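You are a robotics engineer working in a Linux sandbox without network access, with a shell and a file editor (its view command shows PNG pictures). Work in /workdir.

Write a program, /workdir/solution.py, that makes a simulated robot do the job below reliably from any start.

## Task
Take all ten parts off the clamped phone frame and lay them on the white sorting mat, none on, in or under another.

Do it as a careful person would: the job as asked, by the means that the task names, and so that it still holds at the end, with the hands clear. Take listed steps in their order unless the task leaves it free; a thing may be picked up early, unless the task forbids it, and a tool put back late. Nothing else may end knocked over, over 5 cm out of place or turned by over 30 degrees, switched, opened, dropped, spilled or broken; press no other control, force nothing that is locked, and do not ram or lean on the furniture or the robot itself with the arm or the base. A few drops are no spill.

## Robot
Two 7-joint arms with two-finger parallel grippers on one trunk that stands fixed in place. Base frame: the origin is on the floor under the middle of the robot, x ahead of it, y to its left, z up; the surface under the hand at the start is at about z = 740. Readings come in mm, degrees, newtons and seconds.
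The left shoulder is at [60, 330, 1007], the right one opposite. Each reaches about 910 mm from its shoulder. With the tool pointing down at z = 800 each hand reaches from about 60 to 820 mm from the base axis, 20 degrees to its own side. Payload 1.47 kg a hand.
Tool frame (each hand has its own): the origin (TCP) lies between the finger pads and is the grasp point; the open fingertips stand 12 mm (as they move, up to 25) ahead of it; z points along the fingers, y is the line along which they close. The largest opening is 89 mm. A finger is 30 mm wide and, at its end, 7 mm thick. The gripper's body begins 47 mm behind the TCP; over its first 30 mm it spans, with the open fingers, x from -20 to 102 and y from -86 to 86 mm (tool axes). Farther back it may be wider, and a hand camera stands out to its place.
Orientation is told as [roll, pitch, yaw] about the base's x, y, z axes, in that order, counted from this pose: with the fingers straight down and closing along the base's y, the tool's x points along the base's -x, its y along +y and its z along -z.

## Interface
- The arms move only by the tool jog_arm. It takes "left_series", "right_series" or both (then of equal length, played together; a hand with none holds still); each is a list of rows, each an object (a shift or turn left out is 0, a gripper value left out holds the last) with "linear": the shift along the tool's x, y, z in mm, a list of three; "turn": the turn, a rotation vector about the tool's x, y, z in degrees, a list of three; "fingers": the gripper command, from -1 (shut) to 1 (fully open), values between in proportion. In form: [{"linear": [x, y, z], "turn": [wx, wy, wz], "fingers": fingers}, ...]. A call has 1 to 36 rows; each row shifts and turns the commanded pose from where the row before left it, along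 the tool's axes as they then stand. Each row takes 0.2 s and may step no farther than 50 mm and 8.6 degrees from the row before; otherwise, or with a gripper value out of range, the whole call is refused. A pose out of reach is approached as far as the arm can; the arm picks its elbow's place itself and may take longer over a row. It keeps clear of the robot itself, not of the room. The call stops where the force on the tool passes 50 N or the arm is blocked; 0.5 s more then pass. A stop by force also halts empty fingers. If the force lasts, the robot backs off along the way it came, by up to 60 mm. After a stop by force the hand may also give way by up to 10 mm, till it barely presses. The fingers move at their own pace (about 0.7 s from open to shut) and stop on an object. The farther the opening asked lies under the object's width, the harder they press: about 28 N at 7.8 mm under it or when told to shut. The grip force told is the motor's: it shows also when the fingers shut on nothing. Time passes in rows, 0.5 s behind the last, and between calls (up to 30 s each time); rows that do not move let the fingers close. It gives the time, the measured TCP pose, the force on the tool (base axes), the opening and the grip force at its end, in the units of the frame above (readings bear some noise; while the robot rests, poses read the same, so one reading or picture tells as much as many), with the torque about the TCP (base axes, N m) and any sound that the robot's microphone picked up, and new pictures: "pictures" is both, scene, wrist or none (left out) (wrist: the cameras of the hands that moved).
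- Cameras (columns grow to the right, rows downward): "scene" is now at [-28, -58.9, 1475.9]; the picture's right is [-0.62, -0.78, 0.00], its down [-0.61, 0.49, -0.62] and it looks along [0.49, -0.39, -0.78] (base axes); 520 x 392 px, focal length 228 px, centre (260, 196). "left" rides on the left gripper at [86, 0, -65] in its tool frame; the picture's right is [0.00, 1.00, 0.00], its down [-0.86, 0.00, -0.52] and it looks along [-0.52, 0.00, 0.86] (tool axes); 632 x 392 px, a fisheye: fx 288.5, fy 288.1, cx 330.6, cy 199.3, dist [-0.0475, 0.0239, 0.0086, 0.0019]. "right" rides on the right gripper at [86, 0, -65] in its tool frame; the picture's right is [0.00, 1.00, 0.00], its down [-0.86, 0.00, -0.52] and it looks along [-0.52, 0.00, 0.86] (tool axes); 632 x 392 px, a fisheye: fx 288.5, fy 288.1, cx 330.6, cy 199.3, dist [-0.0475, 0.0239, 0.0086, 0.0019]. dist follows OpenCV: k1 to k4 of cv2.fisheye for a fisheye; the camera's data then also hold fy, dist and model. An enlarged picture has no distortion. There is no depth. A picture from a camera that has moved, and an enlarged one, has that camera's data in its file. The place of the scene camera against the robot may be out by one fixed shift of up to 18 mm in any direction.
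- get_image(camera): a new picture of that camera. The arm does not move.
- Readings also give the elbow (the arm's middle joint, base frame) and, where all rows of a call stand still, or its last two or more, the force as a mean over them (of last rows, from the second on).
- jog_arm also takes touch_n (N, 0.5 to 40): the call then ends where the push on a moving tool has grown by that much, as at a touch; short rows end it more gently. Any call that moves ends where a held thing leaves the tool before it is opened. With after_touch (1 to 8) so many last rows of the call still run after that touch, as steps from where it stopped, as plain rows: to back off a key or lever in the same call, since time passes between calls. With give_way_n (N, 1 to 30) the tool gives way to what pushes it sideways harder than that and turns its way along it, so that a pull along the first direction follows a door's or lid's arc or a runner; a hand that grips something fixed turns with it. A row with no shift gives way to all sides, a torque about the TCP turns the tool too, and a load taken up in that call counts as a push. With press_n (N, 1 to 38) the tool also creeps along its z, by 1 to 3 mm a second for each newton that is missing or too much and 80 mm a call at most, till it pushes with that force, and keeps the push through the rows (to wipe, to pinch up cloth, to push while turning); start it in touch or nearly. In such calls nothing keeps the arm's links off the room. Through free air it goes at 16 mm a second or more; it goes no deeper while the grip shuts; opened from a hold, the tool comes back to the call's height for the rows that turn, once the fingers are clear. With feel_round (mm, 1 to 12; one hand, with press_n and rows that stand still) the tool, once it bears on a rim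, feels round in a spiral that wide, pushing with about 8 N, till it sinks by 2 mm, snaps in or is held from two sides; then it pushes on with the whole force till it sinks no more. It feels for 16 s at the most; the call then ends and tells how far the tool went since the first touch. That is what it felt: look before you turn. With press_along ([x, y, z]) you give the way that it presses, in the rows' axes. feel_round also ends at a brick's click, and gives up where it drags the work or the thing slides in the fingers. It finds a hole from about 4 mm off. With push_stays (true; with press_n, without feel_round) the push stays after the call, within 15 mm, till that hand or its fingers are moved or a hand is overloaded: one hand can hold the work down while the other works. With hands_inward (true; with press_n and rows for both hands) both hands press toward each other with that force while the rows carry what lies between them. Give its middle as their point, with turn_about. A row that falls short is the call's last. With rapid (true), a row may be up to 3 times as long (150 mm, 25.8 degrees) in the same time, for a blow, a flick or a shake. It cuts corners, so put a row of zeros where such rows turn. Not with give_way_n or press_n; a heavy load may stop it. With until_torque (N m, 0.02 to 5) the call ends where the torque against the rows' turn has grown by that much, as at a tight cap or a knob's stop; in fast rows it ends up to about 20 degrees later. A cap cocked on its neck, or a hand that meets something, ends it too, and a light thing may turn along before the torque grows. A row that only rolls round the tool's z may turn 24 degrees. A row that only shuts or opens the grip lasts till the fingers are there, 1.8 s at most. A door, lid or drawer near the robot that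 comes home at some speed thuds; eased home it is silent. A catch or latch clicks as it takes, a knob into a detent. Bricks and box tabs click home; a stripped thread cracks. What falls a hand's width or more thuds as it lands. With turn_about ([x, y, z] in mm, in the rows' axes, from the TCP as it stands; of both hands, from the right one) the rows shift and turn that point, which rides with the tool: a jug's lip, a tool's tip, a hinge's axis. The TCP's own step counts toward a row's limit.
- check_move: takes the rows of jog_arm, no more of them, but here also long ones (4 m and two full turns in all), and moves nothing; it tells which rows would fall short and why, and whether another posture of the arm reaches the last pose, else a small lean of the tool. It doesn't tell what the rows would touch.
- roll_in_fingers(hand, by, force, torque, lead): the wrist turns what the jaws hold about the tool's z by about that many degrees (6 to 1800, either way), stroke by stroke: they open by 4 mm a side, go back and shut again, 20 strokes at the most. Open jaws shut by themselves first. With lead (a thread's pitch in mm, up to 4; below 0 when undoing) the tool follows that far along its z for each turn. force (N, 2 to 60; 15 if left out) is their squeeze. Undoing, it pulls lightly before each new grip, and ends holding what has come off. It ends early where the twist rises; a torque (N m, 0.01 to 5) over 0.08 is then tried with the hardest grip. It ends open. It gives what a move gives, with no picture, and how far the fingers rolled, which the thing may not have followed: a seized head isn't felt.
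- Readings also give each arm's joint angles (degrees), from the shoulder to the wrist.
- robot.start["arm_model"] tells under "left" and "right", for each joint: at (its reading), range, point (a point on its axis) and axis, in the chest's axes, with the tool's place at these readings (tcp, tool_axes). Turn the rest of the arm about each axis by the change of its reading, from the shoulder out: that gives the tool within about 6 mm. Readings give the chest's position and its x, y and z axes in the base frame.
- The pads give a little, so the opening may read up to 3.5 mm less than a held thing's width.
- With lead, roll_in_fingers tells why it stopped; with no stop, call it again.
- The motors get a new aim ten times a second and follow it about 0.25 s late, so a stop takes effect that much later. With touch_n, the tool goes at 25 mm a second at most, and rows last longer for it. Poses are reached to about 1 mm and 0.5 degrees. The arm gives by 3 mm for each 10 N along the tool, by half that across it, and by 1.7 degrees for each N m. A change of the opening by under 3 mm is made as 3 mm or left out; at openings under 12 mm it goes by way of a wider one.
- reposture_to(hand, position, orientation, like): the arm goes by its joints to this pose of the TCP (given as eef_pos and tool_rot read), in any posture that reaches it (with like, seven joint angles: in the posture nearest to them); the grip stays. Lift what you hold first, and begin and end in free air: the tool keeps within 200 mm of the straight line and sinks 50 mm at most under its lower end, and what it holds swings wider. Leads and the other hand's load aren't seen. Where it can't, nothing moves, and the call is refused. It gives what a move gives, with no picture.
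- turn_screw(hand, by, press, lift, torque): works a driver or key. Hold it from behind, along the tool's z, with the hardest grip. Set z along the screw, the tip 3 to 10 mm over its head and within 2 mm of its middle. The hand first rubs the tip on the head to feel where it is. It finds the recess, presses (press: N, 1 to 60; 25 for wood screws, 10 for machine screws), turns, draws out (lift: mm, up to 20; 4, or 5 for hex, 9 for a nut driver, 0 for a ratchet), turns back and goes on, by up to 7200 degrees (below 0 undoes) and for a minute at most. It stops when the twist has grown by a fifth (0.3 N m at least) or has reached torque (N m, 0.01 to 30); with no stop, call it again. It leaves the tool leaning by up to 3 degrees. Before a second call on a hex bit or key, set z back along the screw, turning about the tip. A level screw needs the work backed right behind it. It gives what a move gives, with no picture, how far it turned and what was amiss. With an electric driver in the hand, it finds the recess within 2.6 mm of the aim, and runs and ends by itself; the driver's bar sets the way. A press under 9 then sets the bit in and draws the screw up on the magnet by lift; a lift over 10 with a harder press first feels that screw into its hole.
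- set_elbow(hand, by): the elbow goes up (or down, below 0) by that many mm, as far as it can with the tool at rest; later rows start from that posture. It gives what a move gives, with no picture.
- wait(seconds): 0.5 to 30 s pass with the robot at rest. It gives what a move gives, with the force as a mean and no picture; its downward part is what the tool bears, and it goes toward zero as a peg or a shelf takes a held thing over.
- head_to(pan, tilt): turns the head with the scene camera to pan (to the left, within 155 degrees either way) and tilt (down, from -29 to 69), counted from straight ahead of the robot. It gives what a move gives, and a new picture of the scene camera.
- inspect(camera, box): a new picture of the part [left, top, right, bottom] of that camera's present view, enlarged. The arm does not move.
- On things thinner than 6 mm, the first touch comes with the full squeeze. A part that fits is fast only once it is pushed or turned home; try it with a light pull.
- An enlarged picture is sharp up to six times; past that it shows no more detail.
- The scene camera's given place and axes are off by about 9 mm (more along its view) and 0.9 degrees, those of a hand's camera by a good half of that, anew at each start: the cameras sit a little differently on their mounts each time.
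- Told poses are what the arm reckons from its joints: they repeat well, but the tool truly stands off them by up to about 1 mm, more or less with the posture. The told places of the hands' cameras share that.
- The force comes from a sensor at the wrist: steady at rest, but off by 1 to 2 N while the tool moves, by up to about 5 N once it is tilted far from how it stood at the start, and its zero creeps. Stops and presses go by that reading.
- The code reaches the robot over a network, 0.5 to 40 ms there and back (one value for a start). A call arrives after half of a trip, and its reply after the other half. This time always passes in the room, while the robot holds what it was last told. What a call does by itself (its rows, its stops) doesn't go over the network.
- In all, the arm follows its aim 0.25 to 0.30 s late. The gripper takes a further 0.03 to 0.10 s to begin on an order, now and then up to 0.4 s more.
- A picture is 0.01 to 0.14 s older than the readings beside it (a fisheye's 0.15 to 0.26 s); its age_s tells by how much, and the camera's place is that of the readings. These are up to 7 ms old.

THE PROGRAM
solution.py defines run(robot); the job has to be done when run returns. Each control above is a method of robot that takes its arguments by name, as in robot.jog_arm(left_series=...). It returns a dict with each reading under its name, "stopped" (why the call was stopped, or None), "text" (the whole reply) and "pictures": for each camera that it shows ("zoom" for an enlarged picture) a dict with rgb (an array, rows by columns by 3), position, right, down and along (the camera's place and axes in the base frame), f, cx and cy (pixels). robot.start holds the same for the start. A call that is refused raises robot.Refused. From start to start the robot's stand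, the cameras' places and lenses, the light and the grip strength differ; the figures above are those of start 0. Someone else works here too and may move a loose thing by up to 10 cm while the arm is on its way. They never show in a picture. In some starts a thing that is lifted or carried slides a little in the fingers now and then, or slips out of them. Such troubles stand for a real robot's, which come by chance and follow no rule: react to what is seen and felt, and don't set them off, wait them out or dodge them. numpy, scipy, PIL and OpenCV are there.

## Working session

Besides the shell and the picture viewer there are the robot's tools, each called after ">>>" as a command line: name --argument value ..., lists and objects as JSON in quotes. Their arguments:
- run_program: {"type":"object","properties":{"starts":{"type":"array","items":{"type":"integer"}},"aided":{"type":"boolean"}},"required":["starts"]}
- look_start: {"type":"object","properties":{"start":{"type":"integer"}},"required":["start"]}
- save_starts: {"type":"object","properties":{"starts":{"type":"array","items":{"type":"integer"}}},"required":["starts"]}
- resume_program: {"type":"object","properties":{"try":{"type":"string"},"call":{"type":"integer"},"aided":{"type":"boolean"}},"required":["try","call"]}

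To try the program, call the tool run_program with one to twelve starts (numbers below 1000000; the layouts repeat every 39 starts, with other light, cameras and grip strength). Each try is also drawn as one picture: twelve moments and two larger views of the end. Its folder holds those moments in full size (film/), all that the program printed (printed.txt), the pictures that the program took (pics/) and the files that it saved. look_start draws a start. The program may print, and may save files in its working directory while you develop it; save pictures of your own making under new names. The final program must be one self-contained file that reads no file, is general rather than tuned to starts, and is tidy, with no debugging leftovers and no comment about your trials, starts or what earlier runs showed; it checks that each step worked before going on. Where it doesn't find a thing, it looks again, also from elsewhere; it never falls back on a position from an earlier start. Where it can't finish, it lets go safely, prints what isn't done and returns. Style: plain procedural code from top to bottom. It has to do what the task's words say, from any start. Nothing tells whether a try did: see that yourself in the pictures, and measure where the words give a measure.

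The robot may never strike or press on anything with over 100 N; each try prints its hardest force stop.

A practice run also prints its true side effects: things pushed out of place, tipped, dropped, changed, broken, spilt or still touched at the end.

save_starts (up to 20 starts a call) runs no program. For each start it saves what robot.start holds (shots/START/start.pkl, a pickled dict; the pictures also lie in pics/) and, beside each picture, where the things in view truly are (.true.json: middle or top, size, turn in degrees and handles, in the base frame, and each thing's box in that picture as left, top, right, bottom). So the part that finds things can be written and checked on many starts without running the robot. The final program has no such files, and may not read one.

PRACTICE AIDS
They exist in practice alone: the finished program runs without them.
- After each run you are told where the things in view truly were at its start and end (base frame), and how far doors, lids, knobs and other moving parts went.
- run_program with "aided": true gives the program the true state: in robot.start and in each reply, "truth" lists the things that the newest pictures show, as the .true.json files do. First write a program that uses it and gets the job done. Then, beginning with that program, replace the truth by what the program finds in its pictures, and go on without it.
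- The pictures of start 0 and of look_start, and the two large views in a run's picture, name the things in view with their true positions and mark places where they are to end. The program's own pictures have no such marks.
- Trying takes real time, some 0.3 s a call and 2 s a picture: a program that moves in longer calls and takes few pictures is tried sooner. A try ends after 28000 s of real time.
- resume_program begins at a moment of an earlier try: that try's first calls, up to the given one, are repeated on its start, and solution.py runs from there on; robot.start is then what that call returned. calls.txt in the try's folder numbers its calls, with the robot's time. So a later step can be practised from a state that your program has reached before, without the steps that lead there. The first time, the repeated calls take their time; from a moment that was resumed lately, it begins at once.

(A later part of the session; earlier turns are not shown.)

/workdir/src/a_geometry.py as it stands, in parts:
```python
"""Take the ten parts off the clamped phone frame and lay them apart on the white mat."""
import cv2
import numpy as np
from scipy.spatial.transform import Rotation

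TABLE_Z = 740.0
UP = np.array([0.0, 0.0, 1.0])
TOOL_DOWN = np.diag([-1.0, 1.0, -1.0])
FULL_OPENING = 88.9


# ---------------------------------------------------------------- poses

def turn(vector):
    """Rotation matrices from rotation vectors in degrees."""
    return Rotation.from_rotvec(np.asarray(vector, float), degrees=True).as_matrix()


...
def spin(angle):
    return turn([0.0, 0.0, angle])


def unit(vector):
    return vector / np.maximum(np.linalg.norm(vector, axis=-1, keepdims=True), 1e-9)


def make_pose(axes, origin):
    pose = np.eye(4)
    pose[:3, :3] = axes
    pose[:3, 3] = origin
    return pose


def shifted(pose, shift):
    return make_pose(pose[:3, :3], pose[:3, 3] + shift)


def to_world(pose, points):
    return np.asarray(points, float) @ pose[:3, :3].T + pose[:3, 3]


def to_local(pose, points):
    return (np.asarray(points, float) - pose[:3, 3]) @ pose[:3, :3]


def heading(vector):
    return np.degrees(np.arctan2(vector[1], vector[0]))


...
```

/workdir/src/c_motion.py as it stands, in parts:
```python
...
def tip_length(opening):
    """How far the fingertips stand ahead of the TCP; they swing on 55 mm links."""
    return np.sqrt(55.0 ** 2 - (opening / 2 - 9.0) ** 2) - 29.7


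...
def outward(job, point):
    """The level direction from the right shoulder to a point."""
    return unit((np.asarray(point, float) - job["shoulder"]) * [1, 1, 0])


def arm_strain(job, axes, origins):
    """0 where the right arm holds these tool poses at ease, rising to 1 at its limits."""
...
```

View /workdir/v/a.png

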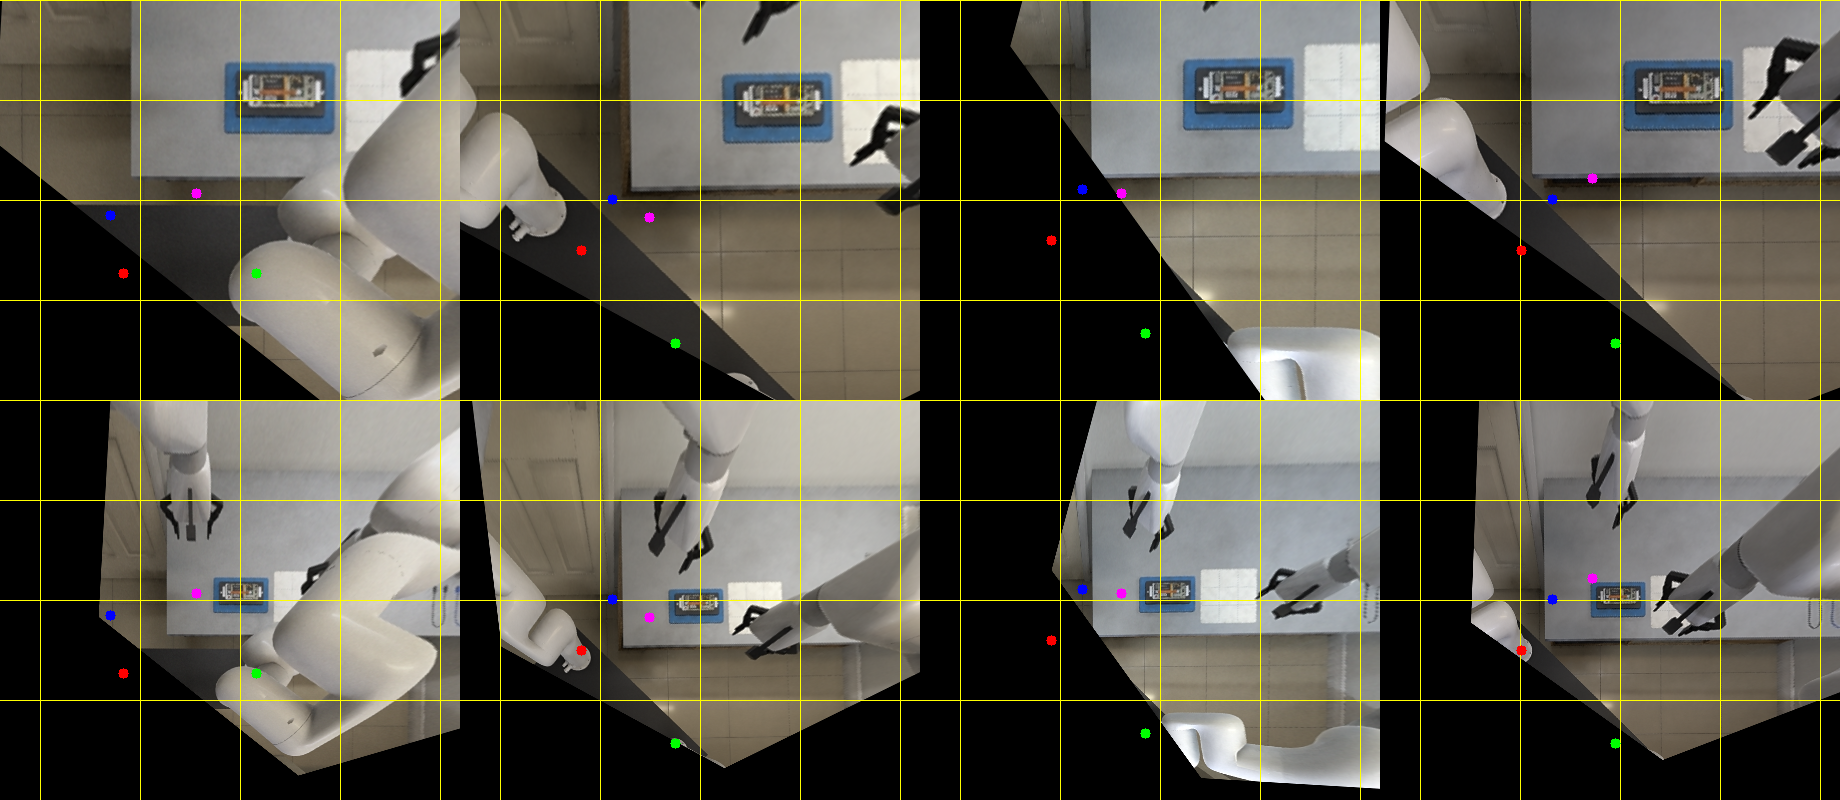

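```bash
cd /workdir && cat > src/b_shapes.py <<'E'


# ---------------------------------------------------------------- what the things look like

def block(x0, x1, y0, y1, z0, z1, colour, corner=0.0):
    """An upright prism with rounded corners; with no height it is a printed mark."""
    angles = np.radians(np.add.outer([0, 90, 180, 270], np.linspace(0, 90, 4)))
    hubs = np.array([[x1, y1], [x0, y1], [x0, y0], [x1, y0]]) - corner * np.array([[1, 1], [-1, 1], [-1, -1], [1, -1]])
    outline = (hubs[:, None] + corner * np.stack([np.cos(angles), np.sin(angles)], -1)).reshape(-1, 2)
    outline = outline[np.linalg.norm(outline - np.roll(outline, -1, 0), axis=1) > 1e-3]
    sides = unit(np.roll(outline, -1, 0) - outline) @ [[0, -1, 0], [1, 0, 0]]
    top, bottom = (np.c_[outline, np.full(len(outline), z)] for z in (z1, z0))
    return {"top": top, "bottom": bottom, "solid": z1 > z0, "colour": colour, "corner": corner,
            "box": np.array([[x0, y0, z0], [x1, y1, z1]], float), "normals": np.vstack([UP, -UP, sides]),
            "offsets": np.r_[z1, -z0, np.sum(sides * top, axis=1)]}


def disc(x, y, radius, z0, z1, colour):
    return block(x - radius, x + radius, y - radius, y + radius, z0, z1, colour, radius)


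def edge_samples(blocks, spacing):
    """Points on the edges of the blocks, and the edges' directions there."""
    points, directions = [], []
    for piece in blocks:
        top, bottom = piece["top"], piece["bottom"]
        edges = list(zip(top, np.roll(top, -1, 0)))
        if piece["solid"]:
            edges += zip(bottom, np.roll(bottom, -1, 0))
            edges += zip(bottom, top) if not piece["corner"] else []
        travelled = 0.0
        for a, b in edges:
            length = np.linalg.norm(b - a)
            count = int((travelled + length) / spacing + 0.5) - int(travelled / spacing + 0.5)
            travelled += length
            points += [a + (b - a) * (k + 0.5) / count for k in range(count)]
            directions += [(b - a) / length] * count
    return np.array(points), np.array(directions)


def make_thing(name, blocks, spacing, pose):
    points, directions = edge_samples(blocks, spacing)
    corners = np.vstack([piece[level] for piece in blocks if piece["solid"] or len(blocks) == 1
                         for level in ("top", "bottom")])
    return {"name": name, "blocks": blocks, "points": points, "directions": directions, "pose": pose,
            "corners": corners, "box": np.array([corners.min(0), corners.max(0)])}


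def outline_of(thing):
    return to_world(thing["pose"], thing["corners"])


def middle_of(thing):
    return to_world(thing["pose"], thing["box"].mean(0))


# In the order of taking: the seat in the frame (along, across, underside above the bench),
# the parts that lie on it there, and its blocks.
PARTS = {
    "loudspeaker": ((-62, 16, 25.8), [], [
        block(-8.5, 8.5, -14, 14, 0, 4.8, "black"), block(-5.8, 5.8, -10.2, 10.2, 5.1, 5.1, "metal")]),
    "ribbon connector": ((-11, -7, 25.8), [], [
        block(-55.5, -44.5, -5.5, 5.5, 0, 3, "metal"), block(44.5, 55.5, -5.5, 5.5, 0, 3, "metal"),
        block(-44.5, 44.5, -5, 5, 2, 2.7, "orange")]),
    "antenna cover": ((36, 17, 25.8), [], [
        block(-16, 16, -13, 13, 0, 4, "black"), block(-13.9, -12, -7.8, 8.9, 4.1, 4.1, "yellow"),
        block(-12, 2.2, 7, 8.9, 4.1, 4.1, "yellow"), block(2.2, 4.1, -0.9, 8.9, 4.1, 4.1, "yellow"),
        block(4.1, 12.9, -0.9, 1, 4.1, 4.1, "yellow")]),
    "battery": ((-17, 0, 21.6), ["ribbon connector"], [
        block(-28, 28, -31, 31, 0, 5, "black"), block(22.4, 27.5, -29.7, 29.7, 5.4, 5.4, "yellow"),
        block(-23.8, 2.9, -26.2, -14.1, 5.6, 5.6, "metal")]),
    "main board": ((36, 0, 22.8), ["ribbon connector", "antenna cover"], [
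        block(-17, 17, -30, 30, 0, 1.2, "green"), block(-16.5, 16.5, -28.5, -13.8, 1.2, 3, "metal"),
        block(-16.5, 16.5, 3, 28.8, 1.2, 3, "metal"), block(-2.5, 8.5, -12.5, -1.5, 1.2, 3, "black")]),
    "charging board": ((-62, 7, 22.8), ["ribbon connector", "loudspeaker"], [
        block(-9, 9, -23, 23, 0, 1.2, "blue"), block(-8.6, 8.6, -6, 22, 1.2, 3, "metal"),
        block(-4.5, 6.5, -19.5, -8.5, 1.2, 3, "black")]),
    "vibration motor": ((-62, -27, 21.6), [], [
        disc(0, 0, 5, 0, 4.2, "metal"), disc(0, 0, 4, 4.3, 4.3, "red")]),
    "large camera": ((67, 22, 21.6), [], [
        block(-6.5, 6.5, -6.5, 6.5, 0, 6, "metal"), disc(0, 0, 5.4, 6, 7.7, "black"),
        disc(0, 0, 2.6, 8, 8, "blue")]),
    "small camera": ((67, -21, 21.6), [], [
        block(-4.5, 4.5, -4.5, 4.5, 0, 4.5, "metal"), disc(0, 0, 3.7, 4.5, 6.1, "black"),
        disc(0, 0, 1.9, 6.4, 6.4, "blue")]),
    "earpiece": ((67, 0, 21.6), [], [
        block(-4.5, 4.5, -6.5, 6.5, 0, 4.5, "black"), block(-3.2, 3.2, -4.8, 4.8, 4.7, 4.7, "metal")]),
}
FRAME = [block(-108, 108, -54, 54, 6, 16, "black", 6), block(-79, 79, -39, 39, 16, 21.6, "metal", 8),
         block(-76, 76, 37, 39, 21.6, 24, "black"), block(-76, 76, -39, -37, 21.6, 24, "black"),
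         block(77, 79, -36, 36, 21.6, 24, "black"), block(-79, -77, -36, 36, 21.6, 24, "black"),
         block(80.3, 91.4, -23, 23, 16, 23, "metal"), block(-91.4, -80.3, -23, 23, 16, 23, "metal"),
         disc(97, 0, 4, 16, 20.2, "metal"), disc(-97, 0, 4, 16, 20.2, "metal")]
BOARD = [block(-135, 135, -85, 85, 0, 6, "blue", 10)]
MAT = [block(-135, 135, -130, 130, 0, 0, "white", 10)]


def bracket_blocks():
    """The low brackets at the corners of the seats in the frame's floor."""
    blocks = []
    for (x, y, z), _, pieces in PARTS.values():
        half = pieces[0]["box"][1, :2]
        arm = np.clip(0.3 * half.min(), 2.5, 8.0)
        for way in ([1, 1], [1, -1], [-1, 1], [-1, -1]) if z < 24 else ():
            for inward in ([arm, -0.5], [-0.5, arm]):
                low, high = np.sort([x, y] + np.array([half - inward, half + 1.3]) * way, axis=0)
                blocks.append(block(low[0], high[0], low[1], high[1], 21.6, z + 1.1, "metal"))
    return blocks


def finger_blocks(opening):
    """The two fingers and their knuckles, in the tool's frame."""
    tip = tip_length(opening)
    return [block(-15, 15, *sorted([way * opening / 2, way * (opening / 2 + thickness)]), -50, tip - back, "black")
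            for way in (-1, 1) for thickness, back in ((7.2, 0), (15, 15), (45, 30))]
E
cat > src/d_vision.py <<'E'


# ---------------------------------------------------------------- fitting shapes to pictures

def make_view(picture):
    axes = np.column_stack([picture["right"], picture["down"], picture["along"]])
    shades = cv2.GaussianBlur(np.log(picture["rgb"].astype(np.float32) + 30), (0, 0), 0.8)
    return {"camera": make_pose(axes, picture["position"]), "shades": shades, "hand": [],
            "focal": np.array([picture["f"], picture.get("fy", picture["f"])]),
            "centre": np.array([picture["cx"], picture["cy"]]), "fisheye": picture.get("dist")}


def project(view, mount, points):
    """Pixels of points; mount is how the camera truly sits against its told place."""
    seen = to_local(view["camera"] @ mount, points)
    if view["fisheye"] is None:
        return view["centre"] + view["focal"] * seen[..., :2] / np.maximum(seen[..., 2:], 1.0)
    angle = np.arccos(unit(seen)[..., 2:])
    bent = angle * np.polyval([*view["fisheye"][::-1], 1.0], angle ** 2)
    return view["centre"] + view["focal"] * unit(seen[..., :2]) * bent


def sample(image, pixels):
    flat = pixels.reshape(-1, 2).astype(np.float32)
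    grid = np.resize(flat, (len(flat) // 1024 + 1, 1024, 2))
    values = cv2.remap(image, grid, None, cv2.INTER_LINEAR, borderMode=cv2.BORDER_REPLICATE)
    return values.reshape(grid.shape[0] * 1024, -1)[:len(flat)].reshape(*pixels.shape[:-1], values[0, 0].size)


def in_picture(view, pixels):
    return np.all((pixels > 3) & (pixels < np.array(view["shades"].shape[1::-1]) - 4), axis=-1)


def crossing(piece, starts, rays, shrink=0.0):
    """Where along each ray it enters and leaves a block."""
    rate = rays @ piece["normals"].T + 1e-9
    share = (piece["offsets"] - shrink - starts @ piece["normals"].T) / rate
    return np.where(rate < 0, share, -np.inf).max(-1), np.where(rate > 0, share, np.inf).min(-1)


def hidden(things, eye, points):
    """Which points have one of the things between them and the eye."""
    covered = np.zeros(len(points), bool)
    for thing in things:
        starts = to_local(thing["pose"], points)
        for piece in thing["blocks"]:
            if piece["solid"]:
                enter, leave = crossing(piece, starts, to_local(thing["pose"], eye) - starts, 0.05)
                covered |= enter.clip(0) < leave.clip(None, 1)
    return covered


def find_edges(view, mount, points, directions, reach):
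    """For each point, the way across its edge, the likeliest edge pixel that way, and its weight."""
    pixels = project(view, mount, points)
    along = unit(project(view, mount, points + directions) - pixels)
    across = along[:, ::-1] * [1, -1]
    steps = np.arange(-reach - 2, reach + 2.5)
    line = pixels[:, None] + steps[:, None] * across[:, None]
    profile = sum(sample(view["shades"], line + side * along[:, None]) for side in (-1.5, 0, 1.5)) / 3
    slope = np.linalg.norm(profile[:, 2:] - profile[:, :-2], axis=2)
    before, middle, after = slope[:, :-2], slope[:, 1:-1], slope[:, 2:]
    offset = steps[2:-2] + np.clip(0.5 * (after - before) / np.maximum(2 * middle - before - after, 1e-6), -0.5, 0.5)
    merit = (middle >= before) * (middle > after) * np.exp(-(offset / reach) ** 2) / (1 + (0.15 / (middle + 1e-6)) ** 2)
    best = np.arange(len(points)), merit.argmax(1)
    return across, pixels + offset[best][:, None] * across, merit[best]


def nudge(change, pivot):
    axes = turn(change[3:])
    return make_pose(axes, pivot - axes @ pivot + change[:3])


def fit_edges(views, mount, group, others, freedom, reaches, mount_freedom=(0,) * 6):
    """Move a group of things as one, and the camera on its mount, till their edges lie on those in the views.

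    The freedoms are the likely errors of shift and turn; reaches are the pixels searched, round by round.
    Gives the group's motion, the mount, and the share of the edges that the views bear out.
    """
    spread = np.r_[freedom, mount_freedom].astype(float)
    free = np.flatnonzero(spread)
    pivot = middle_of(group[0])
    points = np.vstack([to_world(thing["pose"], thing["points"]) for thing in group])
    directions = np.vstack([thing["directions"] @ thing["pose"][:3, :3].T for thing in group])
    seen = [in_picture(view, project(view, mount, points))
            & ~hidden([*group, *others, *view["hand"]], (view["camera"] @ mount)[:3, 3], points) for view in views]

    def state(change):
        return nudge(change[:6], pivot), nudge(change[6:], np.zeros(3)) @ mount

    def misses(change):
        motion, eye = state(change)
        return np.concatenate([np.sum((project(view, eye, to_world(motion, points[keep])) - edge) * across, axis=1)
                               for view, keep, (across, edge, _) in zip(views, seen, found)])

    change = np.zeros(12)
    for reach in reaches:
        motion, eye = state(change)
        found = [find_edges(view, eye, to_world(motion, points[keep]), directions[keep] @ motion[:3, :3].T, reach)
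                 for view, keep in zip(views, seen)]
        merit = np.concatenate([weight for _, _, weight in found])
        miss = misses(change)
        slopes = np.column_stack([(misses(change + 0.1 * np.eye(12)[k]) - miss) / 0.1 for k in free])
        step = np.zeros(len(free))
        for width in (1.0, 0.6, 0.4, 0.4):
            weights = merit / (1 + ((miss + slopes @ step) / (width * reach)) ** 2) ** 2 / reach ** 2
            step = -np.linalg.solve(slopes.T * weights @ slopes + np.diag(spread[free] ** -2),
                                    slopes.T @ (weights * miss) + change[free] / spread[free] ** 2)
        change[free] += step
    return *state(change), np.sum(merit * np.exp(-(misses(change) / 1.5) ** 2)) / max(len(merit), 20)


def level_grid(centre, radius, step):
    """Points of a level square round the centre; columns run along x, rows along y."""
    ticks = np.arange(-int(radius / step), int(radius / step) + 1) * step
    return np.asarray(centre, float) + np.stack([*np.meshgrid(ticks, ticks), np.zeros((len(ticks),) * 2)], -1)


def find_sheet(view, mount, sheet, tint, centre, radius):
    """The patch on the bench that stands out in a tint and is most like the sheet: its pose and the likeness."""
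    step, size = 4.0, np.ptp(sheet["box"], axis=0)[:2]
    grid = level_grid(centre, radius, step)
    pixels = project(view, mount, grid)
    shown = in_picture(view, pixels)
    strength = sample(view["shades"], pixels) @ tint
    best = None, 0.0
    for level in np.linspace(*np.percentile(strength[shown], [40, 99.9]), 30) if shown.any() else ():
        patches = cv2.morphologyEx(((strength > level) & shown).astype(np.uint8), cv2.MORPH_OPEN, np.ones((3, 3)))
        for contour in cv2.findContours(patches, cv2.RETR_EXTERNAL, cv2.CHAIN_APPROX_SIMPLE)[0]:
            middle, sides, angle = cv2.minAreaRect(contour)
            ratios = np.sort(sides)[::-1] * step / size + 1e-6
            likeness = cv2.contourArea(contour) / max(np.prod(sides), 1) * np.prod(np.minimum(ratios, 1 / ratios))
            if likeness > best[1]:
                best = make_pose(spin(angle + 90 * (sides[1] > sides[0])), grid[0, 0] + step * np.r_[middle, 0]), likeness
    return best
E
cat > dev/env.py <<'E'
import glob,pickle,sys,time,json,cv2,numpy as np
np.set_printoptions(precision=2,suppress=True,linewidth=170)
for f in sorted(glob.glob('/workdir/src/*.py')): exec(compile(open(f).read(),f,'exec'))
def rgb(view): return np.clip(np.exp(view['shades'])-30,0,255).astype('u1')[...,::-1].copy()
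def overlay(view,mount,things,scale=2,others=(),colour=(255,0,255),im=None):
    if im is None: im=cv2.resize(rgb(view),None,fx=scale,fy=scale,interpolation=cv2.INTER_CUBIC)
    for t in things:
        p,_=edge_samples(t['blocks'],0.5)
        p=to_world(t['pose'],p); k=~hidden(list(things)+list(others),(view['camera']@mount)[:3,3],p)
        for q in (project(view,mount,p[k])+0.5)*scale-0.5:
            x,y=int(round(q[0])),int(round(q[1]))
            if 0<=x<im.shape[1] and 0<=y<im.shape[0]: im[y,x]=colour
    return im
def truth(s): return {t['name']:t for f in glob.glob('/workdir/shots/%d/pics/*.true.json'%s) for t in json.load(open(f))['things']}
def sheet(ims,n,path):
    h=max(i.shape[0] for i in ims); w=max(i.shape[1] for i in ims)
    ims=[cv2.copyMakeBorder(i,0,h-i.shape[0],0,w-i.shape[1],0) for i in ims]
    while len(ims)%n: ims.append(np.zeros_like(ims[0]))
    cv2.imwrite(path,np.vstack([np.hstack(ims[i:i+n]) for i in range(0,len(ims),n)]))
E
cat > dev/t_sheet.py <<'E'
exec(open('dev/env.py').read())
b=make_thing('b',BOARD,5,np.eye(4))
for s in range(39):
    d=pickle.load(open('shots/%d/start.pkl'%s,'rb')); T=truth(s)['blue work board']
    t=time.time(); p,q=find_sheet(make_view(d['pictures']['scene']),np.eye(4),b,[-1,0,1],[450,0,746],700)
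    print(s,(p[:2,3]-T['centre'][:2]).round(),round((heading(p[:,0])-T['yaw']+90)%180-90),round(q,2),end=' | ')
print(time.time()-t)
E
python dev/t_sheet.py
```

```text
0 [28.  0.] 0 0.98 | 1 [  0. -14.] 0 0.98 | 2 [ 26. -10.] 0 0.96 | 3 [26. -4.] 0 0.95 | 4 [-36.  -3.] 0 0.97 | 5 [  8. -16.] 0 0.95 | 6 [44.  1.] 0 0.95 | 7 [14.  8.] 0 0.95 | 8 [12. 24.] 0 0.97 | 9 [-7. 14.] 0 0.97 | 10 [2. 4.] 0 0.96 | 11 [  4. -14.] 0 0.96 | 12 [ 19. -11.] 0 0.65 | 13 [-19.  -7.] 0 0.96 | 14 [14.  9.] 0 0.95 | 15 [ 16. -18.] 0 0.96 | 16 [15. 13.] -1 0.95 | 17 [27.  5.] 0 0.95 | 18 [16. 22.] 0 0.97 | 19 [16. -1.] 0 0.96 | 20 [12.  6.] 0 0.97 | 21 [ 16. -10.] 0 0.97 | 22 [-32. -12.] 0 0.97 | 23 [ 33. -13.] 1 0.89 | 24 [19. 12.] 0 0.94 | 25 [ 13. -24.] -1 0.92 | 26 [ 25. -14.] 0 0.96 | 27 [33. -7.] 0 0.93 | 28 [26.  8.] 0 0.97 | 29 [18.  3.] 0 0.97 | 30 [-4. -6.] 0 0.98 | 31 [14. -7.] 0 0.95 | 32 [ 9. 19.] 0 0.97 | 33 [2. 6.] 0 0.97 | 34 [24.  7.] 0 0.9 | 35 [ 5. -9.] 0 0.98 | 36 [3. 1.] 1 0.96 | 37 [3. 7.] -1 0.91 | 38 [28. 13.] 0 0.97 | 0.024413108825683594
```

```bash
cd /workdir && python - <<'E'
import re
s=open('src/b_shapes.py').read()
s=s.replace('''# In the order of taking: the seat in the frame (along, across, underside above the bench),
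# the parts that lie on it there, and its blocks.''','''# Each part, from the top down: its seat in the frame (along, across, underside above the bench) and its blocks.''')
s=re.sub(r'\), \[("[a-z ]+",? ?)*\], \[\n',r'), [\n',s)
s=s.replace("for (x, y, z), _, pieces in","for (x, y, z), pieces in")
s=s.replace('''MAT = [''','''BENCH = [block(-900, 900, -900, 900, -20, 0, "metal")]
MAT = [''')
open('src/b_shapes.py','w').write(s)
s=open('src/a_geometry.py').read()
s=s.replace("from scipy.spatial","from scipy.ndimage import minimum_filter1d\nfrom scipy.spatial")
s=s.replace("TABLE_Z = 740.0\n","BENCH_Z = 740.0\n")
s=s.replace("FULL_OPENING = 88.9\n","FULL_OPENING = 88.9\nFINGER_THICKNESS = 7.2\nTIP_ROUNDING = 2.0\n")
open('src/a_geometry.py','w').write(s)
E
cat > src/e_plan.py <<'E'


# ---------------------------------------------------------------- planning a grip and a spot on the mat

HAND_CORNERS = np.array([[x, y, -47.0] for x, y in ((102, 45), (102, -45), (-20, 86), (-20, -86), (30, 86), (30, -86))])
AWAY = np.r_[np.arange(0.25, 14, 0.5), np.arange(15, 45, 2.0)]
SLACKS = {0.6: 0.0, 1.2: 1.6, 2.0: 2.4, 3.0: 2.8}


def surroundings(job, part):
    others = [other for other in job["parts"] if other is not part and other["place"] != "lost"]
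    return [job["bench"], job["board"], job["frame"], job["brackets"], *others]


def lies_on(upper, lower):
    return hidden([lower], middle_of(lower) - 1e4 * UP, to_world(upper["pose"], upper["points"])).any()


def fingertips(opening):
    reach = opening / 2 + FINGER_THICKNESS
    return np.array([[x, y, tip_length(opening)] for x in (-15, 0, 15) for y in (-reach, reach)])


def depth_map(things, frame, xs, ys):
    """How far along the frame's z the first surface lies, for rows of y and columns of x."""
    depth = np.full((len(ys), len(xs)), 99.0)
    grid = np.stack([*np.meshgrid(xs, ys), 0 * depth], -1)
    for thing in things:
        pose = np.linalg.inv(frame) @ thing["pose"]
        for piece in (piece for piece in thing["blocks"] if piece["solid"]):
            corners = to_world(pose, np.vstack([piece["top"], piece["bottom"]]))
            low, high = corners.min(0), corners.max(0)
            window = np.ix_((ys > low[1]) & (ys < high[1]), (xs > low[0]) & (xs < high[0]))
            if depth[window].size:
                enter, leave = crossing(piece, to_local(pose, grid[window]), pose[2, :3])
                depth[window] = np.minimum(depth[window], np.where(enter < leave, enter, 99.0))
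    return depth


def free_depth(depth, start, end):
    """How deep the tips can go at each x, where the fingers sweep from start to end off the part's two sides."""
    into_round = np.maximum(start - AWAY, AWAY - end).clip(-TIP_ROUNDING, 0) + TIP_ROUNDING
    recess = TIP_ROUNDING - np.sqrt(TIP_ROUNDING ** 2 - into_round ** 2)
    recess = np.where(AWAY > end, 15 + 0.8 * (AWAY - end - 7).clip(0), np.where(AWAY < start, 99, recess))
    return minimum_filter1d((depth + np.tile(recess, 2)[:, None]).min(0), 61)


def side_faces(part, axis, way):
    """Points round the flat faces that a pad meets on one side of the part."""
    faces = []
    for piece in part["blocks"]:
        box = piece["box"].copy()
        if piece["solid"] and abs(box[way, axis] - part["box"][way, axis]) < 0.6:
            inset = piece["corner"] * (0.3 if axis == 2 else 1.0)
            box[:, :2] += [[inset], [-inset]]
            box[:, axis] = piece["box"][way, axis]
            faces.append(edge_samples([block(*box.T.ravel(), "metal")], 0.5)[0])
    return np.unique(np.vstack(faces).round(2), axis=0)


def resting_pose(part):
    """The part's pose, turned level about its middle."""
    axes = part["pose"][:3, :3]
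    upper = axes[:, np.abs(axes[2]).argmax()]
    tilt = unit(np.cross(upper * np.sign(upper[2]), UP)) * np.degrees(np.arccos(min(abs(upper[2]), 1)))
    return nudge(np.r_[0, 0, 0, tilt], middle_of(part)) @ part["pose"]


def best_grip(part, things, axes, faces):
    """The best place for fingers held in these axes: the tool's pose, its slack and merit, or None."""
    frame = make_pose(axes, middle_of(part))
    sides = sorted((to_local(frame, face) for face in faces), key=lambda side: side[:, 1].mean())
    near, far = sides[0][:, 1].min(), sides[1][:, 1].max()
    span = np.abs(np.vstack(sides)[:, 0]).max()
    xs = np.arange(-span - 31, span + 31, 0.5)
    depth = depth_map(things, frame, xs, np.r_[near - AWAY, far + AWAY])
    between = [np.abs(side[:, 0] - xs[:, None]) < 15 for side in sides]
    shoulder = np.max([np.where(inside, side[:, 2], 99).min(1) for inside, side in zip(between, sides)], axis=0)
    underside = outline_of(part)[:, 2].min() - frame[2, 3]
    best = None
    for slack, bonus in SLACKS.items():
        limit = free_depth(depth, 0, FINGER_THICKNESS + 2 * slack)
        bears = (free_depth(depth, slack, FINGER_THICKNESS + slack) < limit + 0.4) & (limit < shoulder + 5.5)
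        tip = np.where(bears, limit, np.minimum(limit - 0.5, shoulder + 5))
        pressed = [inside & (side[:, 2] < tip[:, None] - TIP_ROUNDING) for inside, side in zip(between, sides)]
        offsets = [np.linalg.norm((side @ axes.T)[:, :2] - (side[:, 1:2] * axes[:2, 1]), axis=1) for side in sides]
        lever = np.max([np.where(touch, offset, 99).min(1) for touch, offset in zip(pressed, offsets)], axis=0)
        patch = np.min([touch.sum(1) for touch in pressed], axis=0) / 2
        hang = underside - (xs * axes[2, 0] - 15 * abs(axes[2, 0]) + tip * axes[2, 2])
        overlap = tip - shoulder
        merit = (bonus + 4 * np.minimum(overlap - 3, 0) + 0.4 * np.minimum(overlap, 4.5) + 0.1 * np.minimum(patch, 10)
                 - 0.4 * np.sqrt(lever) - 0.4 * (hang - 1).clip(0) - 0.01 * np.abs(xs))
        merit = minimum_filter1d(np.where((overlap > 2.1) & (np.abs(xs) < span + 15), merit, -99), 7)
        k = merit.argmax()
        if merit[k] > (best["merit"] if best else -99) and far - near + 2 * slack < FULL_OPENING - 2:
            origin = to_world(frame, [xs[k], (near + far) / 2, tip[k] - tip_length(far - near)])
            best = {"tool": make_pose(axes, origin), "width": far - near, "slack": slack, "bears": bears[k],
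                    "overlap": overlap[k], "merit": merit[k]}
    return best


def hand_cost(job, axes, origins):
    """What it costs to hold the hand there: infinite out of reach, or where its body would come too low."""
    strain = arm_strain(job, axes, origins)
    lowest = np.atleast_2d(origins)[:, 2] + (HAND_CORNERS @ axes[2]).min()
    return np.where((strain < 1) & (lowest > job["bench"]["pose"][2, 3] + 36), 2 * strain ** 2, np.inf)


def possible_grips(job, part):
    """Grips on the part as it lies, the best for each closing line, lean and camera side."""
    things = surroundings(job, part)
    grips = {}
    for twist in (0, 30, 60) if part["blocks"][0]["corner"] else (0,):
        turned = dict(part, pose=part["pose"] @ make_pose(spin(twist), 0))
        own = turned["pose"][:3, :3]
        upright = np.abs(own[2]).argmax()
        down = -own[:, upright] * np.sign(own[2, upright])
        for axis in (axis for axis in range(3) if axis != upright and np.ptp(part["box"][:, axis]) < 80):
            faces = [to_world(turned["pose"], side_faces(part, axis, way)) for way in (0, 1)]
            square = np.column_stack([np.cross(own[:, axis], down), own[:, axis], down])
            for lean, roll in product((0, 8, -8, 15, -15, 22, -22, 30, -30, 40, -40), (0, 2, -2, 4.5, -4.5)):
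                axes = square @ turn([roll, 0, 0]) @ turn([0, lean, 0])
                rough = middle_of(part) - 24 * axes[:, 2]
                flips = [flip for flip in (0, 180) if np.isfinite(hand_cost(job, axes @ spin(flip), rough)[0])]
                grip = best_grip(turned, things, axes, faces) if flips else None
                for flip in flips if grip else ():
                    tool = grip["tool"] @ make_pose(spin(flip), 0)
                    kind = twist, axis, lean
                    merit = (grip["merit"] - hand_cost(job, tool[:3, :3], tool[:3, 3])[0] - 0.02 * abs(lean)
                             - 0.1 * abs(roll) - 1.5 * part["failed"].count(kind))
                    if merit > grips.get((kind, flip), {"merit": -99})["merit"]:
                        grips[kind, flip] = dict(grip, kind=kind, merit=merit, hold=np.linalg.inv(part["pose"]) @ tool)
    return sorted(grips.values(), key=lambda grip: -grip["merit"])


def room_on_mat(job, part):
    """A map of the mat, a pixel to the millimetre, of the distances to the other parts and to the mat's border."""
    half = job["mat"]["box"][1, :2]
    free = np.ones((2 * half[::-1]).astype(int), np.uint8)
    for other in job["parts"]:
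        if other is not part and other["place"] != "lost":
            corners = to_local(job["mat"]["pose"], outline_of(other))[:, :2] + half
            cv2.fillConvexPoly(free, cv2.convexHull(corners.round().astype(np.int32)), 0)
    x, y = np.meshgrid(*(length - np.abs(np.arange(2 * length) - length) for length in half))
    return np.dstack([cv2.distanceTransform(free, cv2.DIST_L2, 5).clip(0, 99), np.minimum(x, y) - 1]).astype(np.float32)


def best_spot(job, part, grip, room):
    """Where to lay the part so held: its pose on the mat and the cost, which is infinite without room."""
    mat, middle, level = job["mat"], middle_of(part), resting_pose(part)
    spots = to_world(mat["pose"], level_grid([0, 0, 0], 120, 8).reshape(-1, 3))
    square = heading(mat["pose"][:, 0]) - heading(level[:, np.abs(level[2, :3]).argmin()])
    shape = np.vstack([part["corners"], part["points"][::8]])
    tips = to_world(grip["hold"], fingertips(grip["width"] + 8))
    distance = np.linalg.norm(spots - job["frame"]["pose"][:3, 3], axis=1)
    outwards = np.cross(outward(job, mat["pose"][:3, 3]), UP)
    best = None, np.inf
    for yaw, tilt in product(range(0, 360, 45), (0, 8, 16, 24)):
        pose = shifted(nudge(np.r_[0, 0, 0, tilt * outwards], middle) @ nudge([0, 0, 0, 0, 0, square + yaw], middle)
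                       @ level, -middle)
        body, fingers, tool = to_world(pose, shape), to_world(pose, tips), pose @ grip["hold"]
        places = spots - min(body[:, 2].min(), fingers[:, 2].min()) * UP
        cost = hand_cost(job, tool[:3, :3], places + tool[:3, 3] + 8 * UP)
        if np.isinf(cost).all():
            continue
        (gap, border), (finger_gap, _) = (
            sample(room, to_local(mat["pose"], spots[:, None] + points)[..., :2] + mat["box"][1, :2]).min(1).T
            for points in (body, fingers))
        fall = places[0, 2] - spots[0, 2] - np.abs(level[2, :3]) @ np.ptp(part["box"], axis=0) / 2
        cost += (0.3 * fall + 0.04 * tilt + 0.3 * (yaw % 90 > 0) + 0.08 * (24 - gap).clip(0)
                 + 0.08 * (24 - border).clip(0) + 0.05 * (12 - finger_gap).clip(0) - 0.003 * distance)
        cost[(gap < 9) | (border < 10) | (finger_gap < 5)] = np.inf
        if cost.min() < best[1]:
            best = shifted(pose, places[cost.argmin()]), cost.min()
    return best


def plan_transfer(job, part):
    """The best grip together with its spot on the mat, or None."""
    room = room_on_mat(job, part)
    best = None
    for grip in possible_grips(job, part)[:20]:
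        if best is None or grip["merit"] + 1.3 > best["merit"]:
            spot, cost = best_spot(job, part, grip, room)
            if grip["merit"] - cost > (best["merit"] if best else -99):
                best = dict(grip, spot=spot, merit=grip["merit"] - cost)
    return best
E
sed -i 's/^import cv2$/from itertools import product\n\nimport cv2/' src/a_geometry.py
cat > dev/t_plan.py <<'E'
exec(open('dev/env.py').read())
def world(s):
    T=truth(s); f=T['clamped phone frame']; P=make_pose(spin(f['yaw']),[*f['centre'][:2],740])
    at=lambda *x:P@make_pose(np.eye(3),x)
    job={'shoulder':np.array([60,-330,1007.]),'frame':make_thing('frame',FRAME,3,P),'brackets':make_thing('br',bracket_blocks(),3,P),
     'board':make_thing('board',BOARD,5,at(0,-5,0)),'mat':make_thing('mat',MAT,5,at(300,-15,0)),'bench':make_thing('bench',BENCH,500,P)}
    job['parts']=[dict(make_thing(n,b,1.5,at(*seat)),place='seat',failed=[]) for n,(seat,b) in PARTS.items()]
    return job
if __name__=='__main__':
  ims=[]
  for s in map(int,sys.argv[1:]):
    job=world(s); P=job['frame']['pose']; print('start',s)
    im=np.full((300,300,3),200,'u1'); cv2.rectangle(im,(15,20),(285,280),(255,255,255),-1)
    while True:
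        todo=[p for p in job['parts'] if p['place']=='seat' and not any(lies_on(o,p) for o in job['parts'] if o is not p)]
        if not todo: break
        t=time.time(); plans=[]
        for p in todo:
            g=plan_transfer(job,p)
            if g: plans.append((g['merit'],p,g))
            if g and g['merit']>1.5: break
        if not plans: print('STUCK',[p['name'] for p in todo]); break
        _,p,g=max(plans,key=lambda x:x[0])
        tool=p['pose']@g['hold']; A=P[:3,:3].T@tool[:3,:3]; pl=g['spot']@g['hold']
        print(' %-16s m%5.1f ov%.1f slack%.1f bears%d w%.1f'%(p['name'],g['merit'],g['overlap'],g['slack'],g['bears'],g['width']),g['kind'],'y',A[:,1],'tip',to_local(P,to_world(tool,[0,0,tip_length(g['width'])])).round(1),'st',arm_strain(job,tool[:3,:3],tool[:3,3]),arm_strain(job,pl[:3,:3],pl[:3,3]),'tilt %.0f'%np.degrees(np.arccos(min(1,g['spot'][2,2]))),'%.1fs'%(time.time()-t),[(q['name'][:5],round(m,1)) for m,q,_ in plans if q is not p])
        p['pose']=g['spot']; p['place']='mat'
        c=to_local(job['mat']['pose'],outline_of(p))[:,:2]*[1,-1]+150; cv2.fillConvexPoly(im,cv2.convexHull(c.astype('i4')),(60,60,60))
    ims.append(im)
  sheet(ims,5,'v/a.png')
E
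python dev/t_plan.py 0 4
```

```text
start 0
 loudspeaker      m  6.4 ov4.0 slack3.0 bears1 w17.0 (0, 0, 0) y [1. 0. 0.] tip [-62.   16.   26.6] st [0.] [0.] tilt 0 2.3s []
 ribbon connector m  3.3 ov4.2 slack3.0 bears1 w11.0 (0, 1, 22) y [ 0. -1. -0.] tip [ 1.9 -7.  30.2] st [0.] [0.] tilt 0 3.8s []
 antenna cover    m  6.4 ov4.0 slack3.0 bears1 w26.0 (0, 1, 0) y [0. 1. 0.] tip [36.  17.  25.8] st [0.] [0.] tilt 0 2.3s []
 battery          m  4.1 ov2.6 slack3.0 bears1 w62.0 (0, 1, 0) y [0. 1. 0.] tip [-17.   0.  24.] st [0.] [0.] tilt 0 2.3s []
 main board       m  3.9 ov3.9 slack1.2 bears1 w34.0 (0, 0, -8) y [1. 0. 0.] tip [36.  -2.4 24. ] st [0.] [0.] tilt 0 2.6s []Traceback (most recent call last):
  File "/workdir/dev/t_plan.py", line 19, in <module>
    g=plan_transfer(job,p)
  File "/workdir/src/e_plan.py", line 182, in plan_transfer
    for grip in possible_grips(job, part)[:20]:
                ~~~~~~~~~~~~~~^^^^^^^^^^^
  File "/workdir/src/e_plan.py", line 119, in possible_grips
    faces = [to_world(turned["pose"], side_faces(part, axis, way)) for way in (0, 1)]
             ~~~~~~~~^^^^^^^^^^^^^^^^^^^^^^^^^^^^^^^^^^^^^^^^^^^^^
  File "/workdir/src/a_geometry.py", line 48, in to_world
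    return np.asarray(points, float) @ pose[:3, :3].T + pose[:3, 3]
           ~~~~~~~~~~~~~~~~~~~~~~~~~~^~~~~~~~~~~~~~~~
ValueError: matmul: Input operand 1 has a mismatch in its core dimension 0, with gufunc signature (n?,k),(k,m?)->(n?,m?) (size 3 is different from 0)
```

```bash
cd /workdir && python - <<'E'
s=open('src/e_plan.py').read()
a=s.index('def side_faces'); b=s.index('def resting_pose')
s=s[:a]+'''def side_faces(part, axis, way):
    """Points round the faces that a pad may press on one side of the part; film is left out."""
    faces = []
    for piece in part["blocks"]:
        box = piece["box"].copy()
        if np.ptp(box[:, 2]) > 1 and abs(box[way, axis] - part["box"][way, axis]) < 0.6:
            box[:, :2] += np.array([[1], [-1]]) * piece["corner"] * (0.3 if axis == 2 else 1.0)
            box[:, axis] = piece["box"][way, axis]
            ticks = [np.linspace(low, high, int(2 * (high - low)) + 1) for low, high in box.T]
            grid = np.stack(np.meshgrid(*ticks), -1).reshape(-1, 3)
            faces.append(grid[np.isclose(grid[:, None], box).any(1).sum(1) > 1])
    return np.vstack(faces)


'''+s[b:]
open('src/e_plan.py','w').write(s)
E
python dev/t_plan.py 0 4 9
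```

```text
start 0
 loudspeaker      m  6.6 ov4.0 slack3.0 bears1 w17.0 (0, 0, 0) y [1. 0. 0.] tip [-62.   16.   26.6] st [0.] [0.] tilt 0 2.0s []
 ribbon connector m  3.0 ov3.0 slack3.0 bears1 w11.0 (0, 1, 0) y [0. 1. 0.] tip [-61.5  -7.   25.8] st [0.] [0.] tilt 0 2.5s []
 antenna cover    m  6.6 ov4.0 slack3.0 bears1 w26.0 (0, 1, 0) y [0. 1. 0.] tip [36.  17.  25.8] st [0.] [0.] tilt 0 2.2s []
 battery          m  4.3 ov2.6 slack3.0 bears1 w62.0 (0, 1, 0) y [0. 1. 0.] tip [-17.   0.  24.] st [0.] [0.] tilt 0 2.3s []
 main board       m  3.8 ov4.3 slack1.2 bears1 w34.0 (0, 0, -15) y [1. 0. 0.] tip [36.  -2.7 25.5] st [0.] [0.] tilt 0 2.8s []
 vibration motor  m  3.6 ov3.9 slack1.2 bears1 w10.0 (0, 0, 15) y [1. 0. 0.] tip [-62.  -13.   25.5] st [0.06] [0.] tilt 0 6.4s [('charg', np.float64(0.3))]
 large camera     m  6.2 ov3.6 slack3.0 bears1 w13.0 (0, 0, 0) y [1. 0. 0.] tip [67. 22. 24.] st [0.] [0.] tilt 0 3.5s [('charg', np.float64(0.2))]
 small camera     m  4.2 ov3.1 slack1.2 bears0 w9.0 (0, 1, 8) y [ 0. -1. -0.] tip [ 55.3 -21.   25.1] st [0.] [0.] tilt 0 3.3s [('charg', np.float64(0.1))]
 earpiece         m  5.9 ov3.4 slack3.0 bears1 w13.0 (0, 1, 0) y [0. 1. 0.] tip [60.  -0.  22.7] st [0.] [0.] tilt 0 3.3s [('charg', np.float64(0.1))]
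 charging board   m  0.1 ov2.2 slack1.2 bears1 w18.0 (0, 0, 0) y [ 1.    0.   -0.08] tip [-62.    6.5  22.9] st [0.] [0.] tilt 0 1.7s []
start 4
 loudspeaker      m  5.7 ov4.0 slack3.0 bears1 w17.0 (0, 0, 15) y [1. 0. 0.] tip [-62.   25.1  30.5] st [0.] [0.01] tilt 0 0.7s []
 antenna cover    m  4.1 ov3.6 slack3.0 bears1 w32.0 (0, 0, 30) y [1. 0. 0.] tip [36.  25.2 34.1] st [0.] [0.06] tilt 0 2.9s [('ribbo', np.float64(0.4))]
 vibration motor  m  3.2 ov3.9 slack1.2 bears1 w10.0 (0, 0, 30) y [1. 0. 0.] tip [-62.  -13.4  29.1] st [0.06] [0.13] tilt 0 5.4s [('ribbo', np.float64(0.2))]
 small camera     m  3.3 ov4.6 slack1.2 bears0 w9.0 (0, 1, -40) y [ 0. -1.  0.] tip [ 79.7 -21.   32. ] st [0.35] [0.01] tilt 0 3.5s [('ribbo', np.float64(1.3)), ('large', np.float64(1.4))]
 earpiece         m  1.8 ov3.3 slack1.2 bears1 w9.3 (0, 0, 40) y [1.   0.   0.08] tip [66.3 12.5 32.8] st [0.5] [0.15] tilt 0 3.1s [('ribbo', np.float64(1.3)), ('large', np.float64(1.4))]
 large camera     m  1.4 ov3.0 slack0.6 bears1 w13.2 (0, 0, 22) y [ 1.   -0.   -0.03] tip [67.2 35.2 30. ] st [0.] [0.] tilt 0 2.5s [('ribbo', np.float64(1.3))]
 ribbon connector m  1.3 ov3.2 slack3.0 bears1 w11.2 (0, 1, 0) y [ 0.   -1.   -0.08] tip [-62.   -6.8  25.1] st [0.16] [0.18] tilt 0 1.9s []
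 battery          m  1.5 ov3.7 slack0.6 bears0 w56.0 (0, 0, 30) y [1. 0. 0.] tip [-17.   12.7  30.9] st [0.] [0.13] tilt 0 1.6s []
 main board       m  1.4 ov5.3 slack3.0 bears1 w34.0 (0, 0, 40) y [1. 0. 0.] tip [36.  22.3 31.2] st [0.41] [0.51] tilt 0 3.4s [('charg', np.float64(-0.8))]
 charging board   m -0.8 ov2.4 slack3.0 bears1 w18.0 (0, 0, 40) y [ 1.   -0.   -0.03] tip [-61.7  18.8  33.1] st [0.62] [0.47] tilt 0 1.1s []
start 9
 loudspeaker      m  6.0 ov4.0 slack3.0 bears1 w17.0 (0, 0, 15) y [1. 0. 0.] tip [-62.   25.1  30.5] st [0.] [0.09] tilt 0 0.7s []
 antenna cover    m  4.3 ov3.2 slack3.0 bears1 w32.0 (0, 0, 15) y [1. 0. 0.] tip [36.  21.4 30.5] st [0.] [0.] tilt 0 2.5s [('ribbo', np.float64(1.1))]
 vibration motor  m  3.4 ov3.9 slack1.2 bears1 w10.0 (0, 0, 30) y [1. 0. 0.] tip [-62.  -13.4  29.1] st [0.08] [0.13] tilt 0 5.2s [('ribbo', np.float64(0.8))]
 large camera     m  1.6 ov3.0 slack0.6 bears1 w13.2 (0, 0, 22) y [ 1.   -0.   -0.03] tip [67.2 35.2 30. ] st [0.] [0.] tilt 0 3.3s [('ribbo', np.float64(1.0))]
 small camera     m  3.8 ov3.8 slack1.2 bears1 w9.0 (0, 1, -8) y [ 0. -1.  0.] tip [ 80.  -21.   24.4] st [0.44] [0.] tilt 0 3.7s [('ribbo', np.float64(1.0))]
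 earpiece         m  3.0 ov3.4 slack3.0 bears1 w13.1 (0, 1, -15) y [ 0.   -1.   -0.03] tip [81.3 -0.1 26.5] st [0.8] [0.] tilt 0 3.8s [('ribbo', np.float64(0.9))]
 ribbon connector m  0.9 ov3.1 slack3.0 bears1 w11.1 (0, 1, 0) y [ 0.   -1.   -0.03] tip [-61.5  -6.9  25.5] st [0.8] [0.] tilt 0 2.8s []
 battery          m  1.3 ov3.7 slack0.6 bears0 w56.0 (0, 0, 30) y [1. 0. 0.] tip [-17.   12.7  30.9] st [0.] [0.44] tilt 0 3.3s []
 main board       m  4.3 ov3.3 slack3.0 bears1 w34.0 (0, 0, 8) y [ 1. -0.  0.] tip [36.  12.8 23.9] st [0.28] [0.] tilt 0 1.9s []
 charging board   m -0.1 ov2.4 slack3.0 bears1 w18.0 (0, 0, 40) y [ 1.   -0.   -0.03] tip [-61.7  18.8  33.1] st [0.69] [0.26] tilt 0 1.0s []
```

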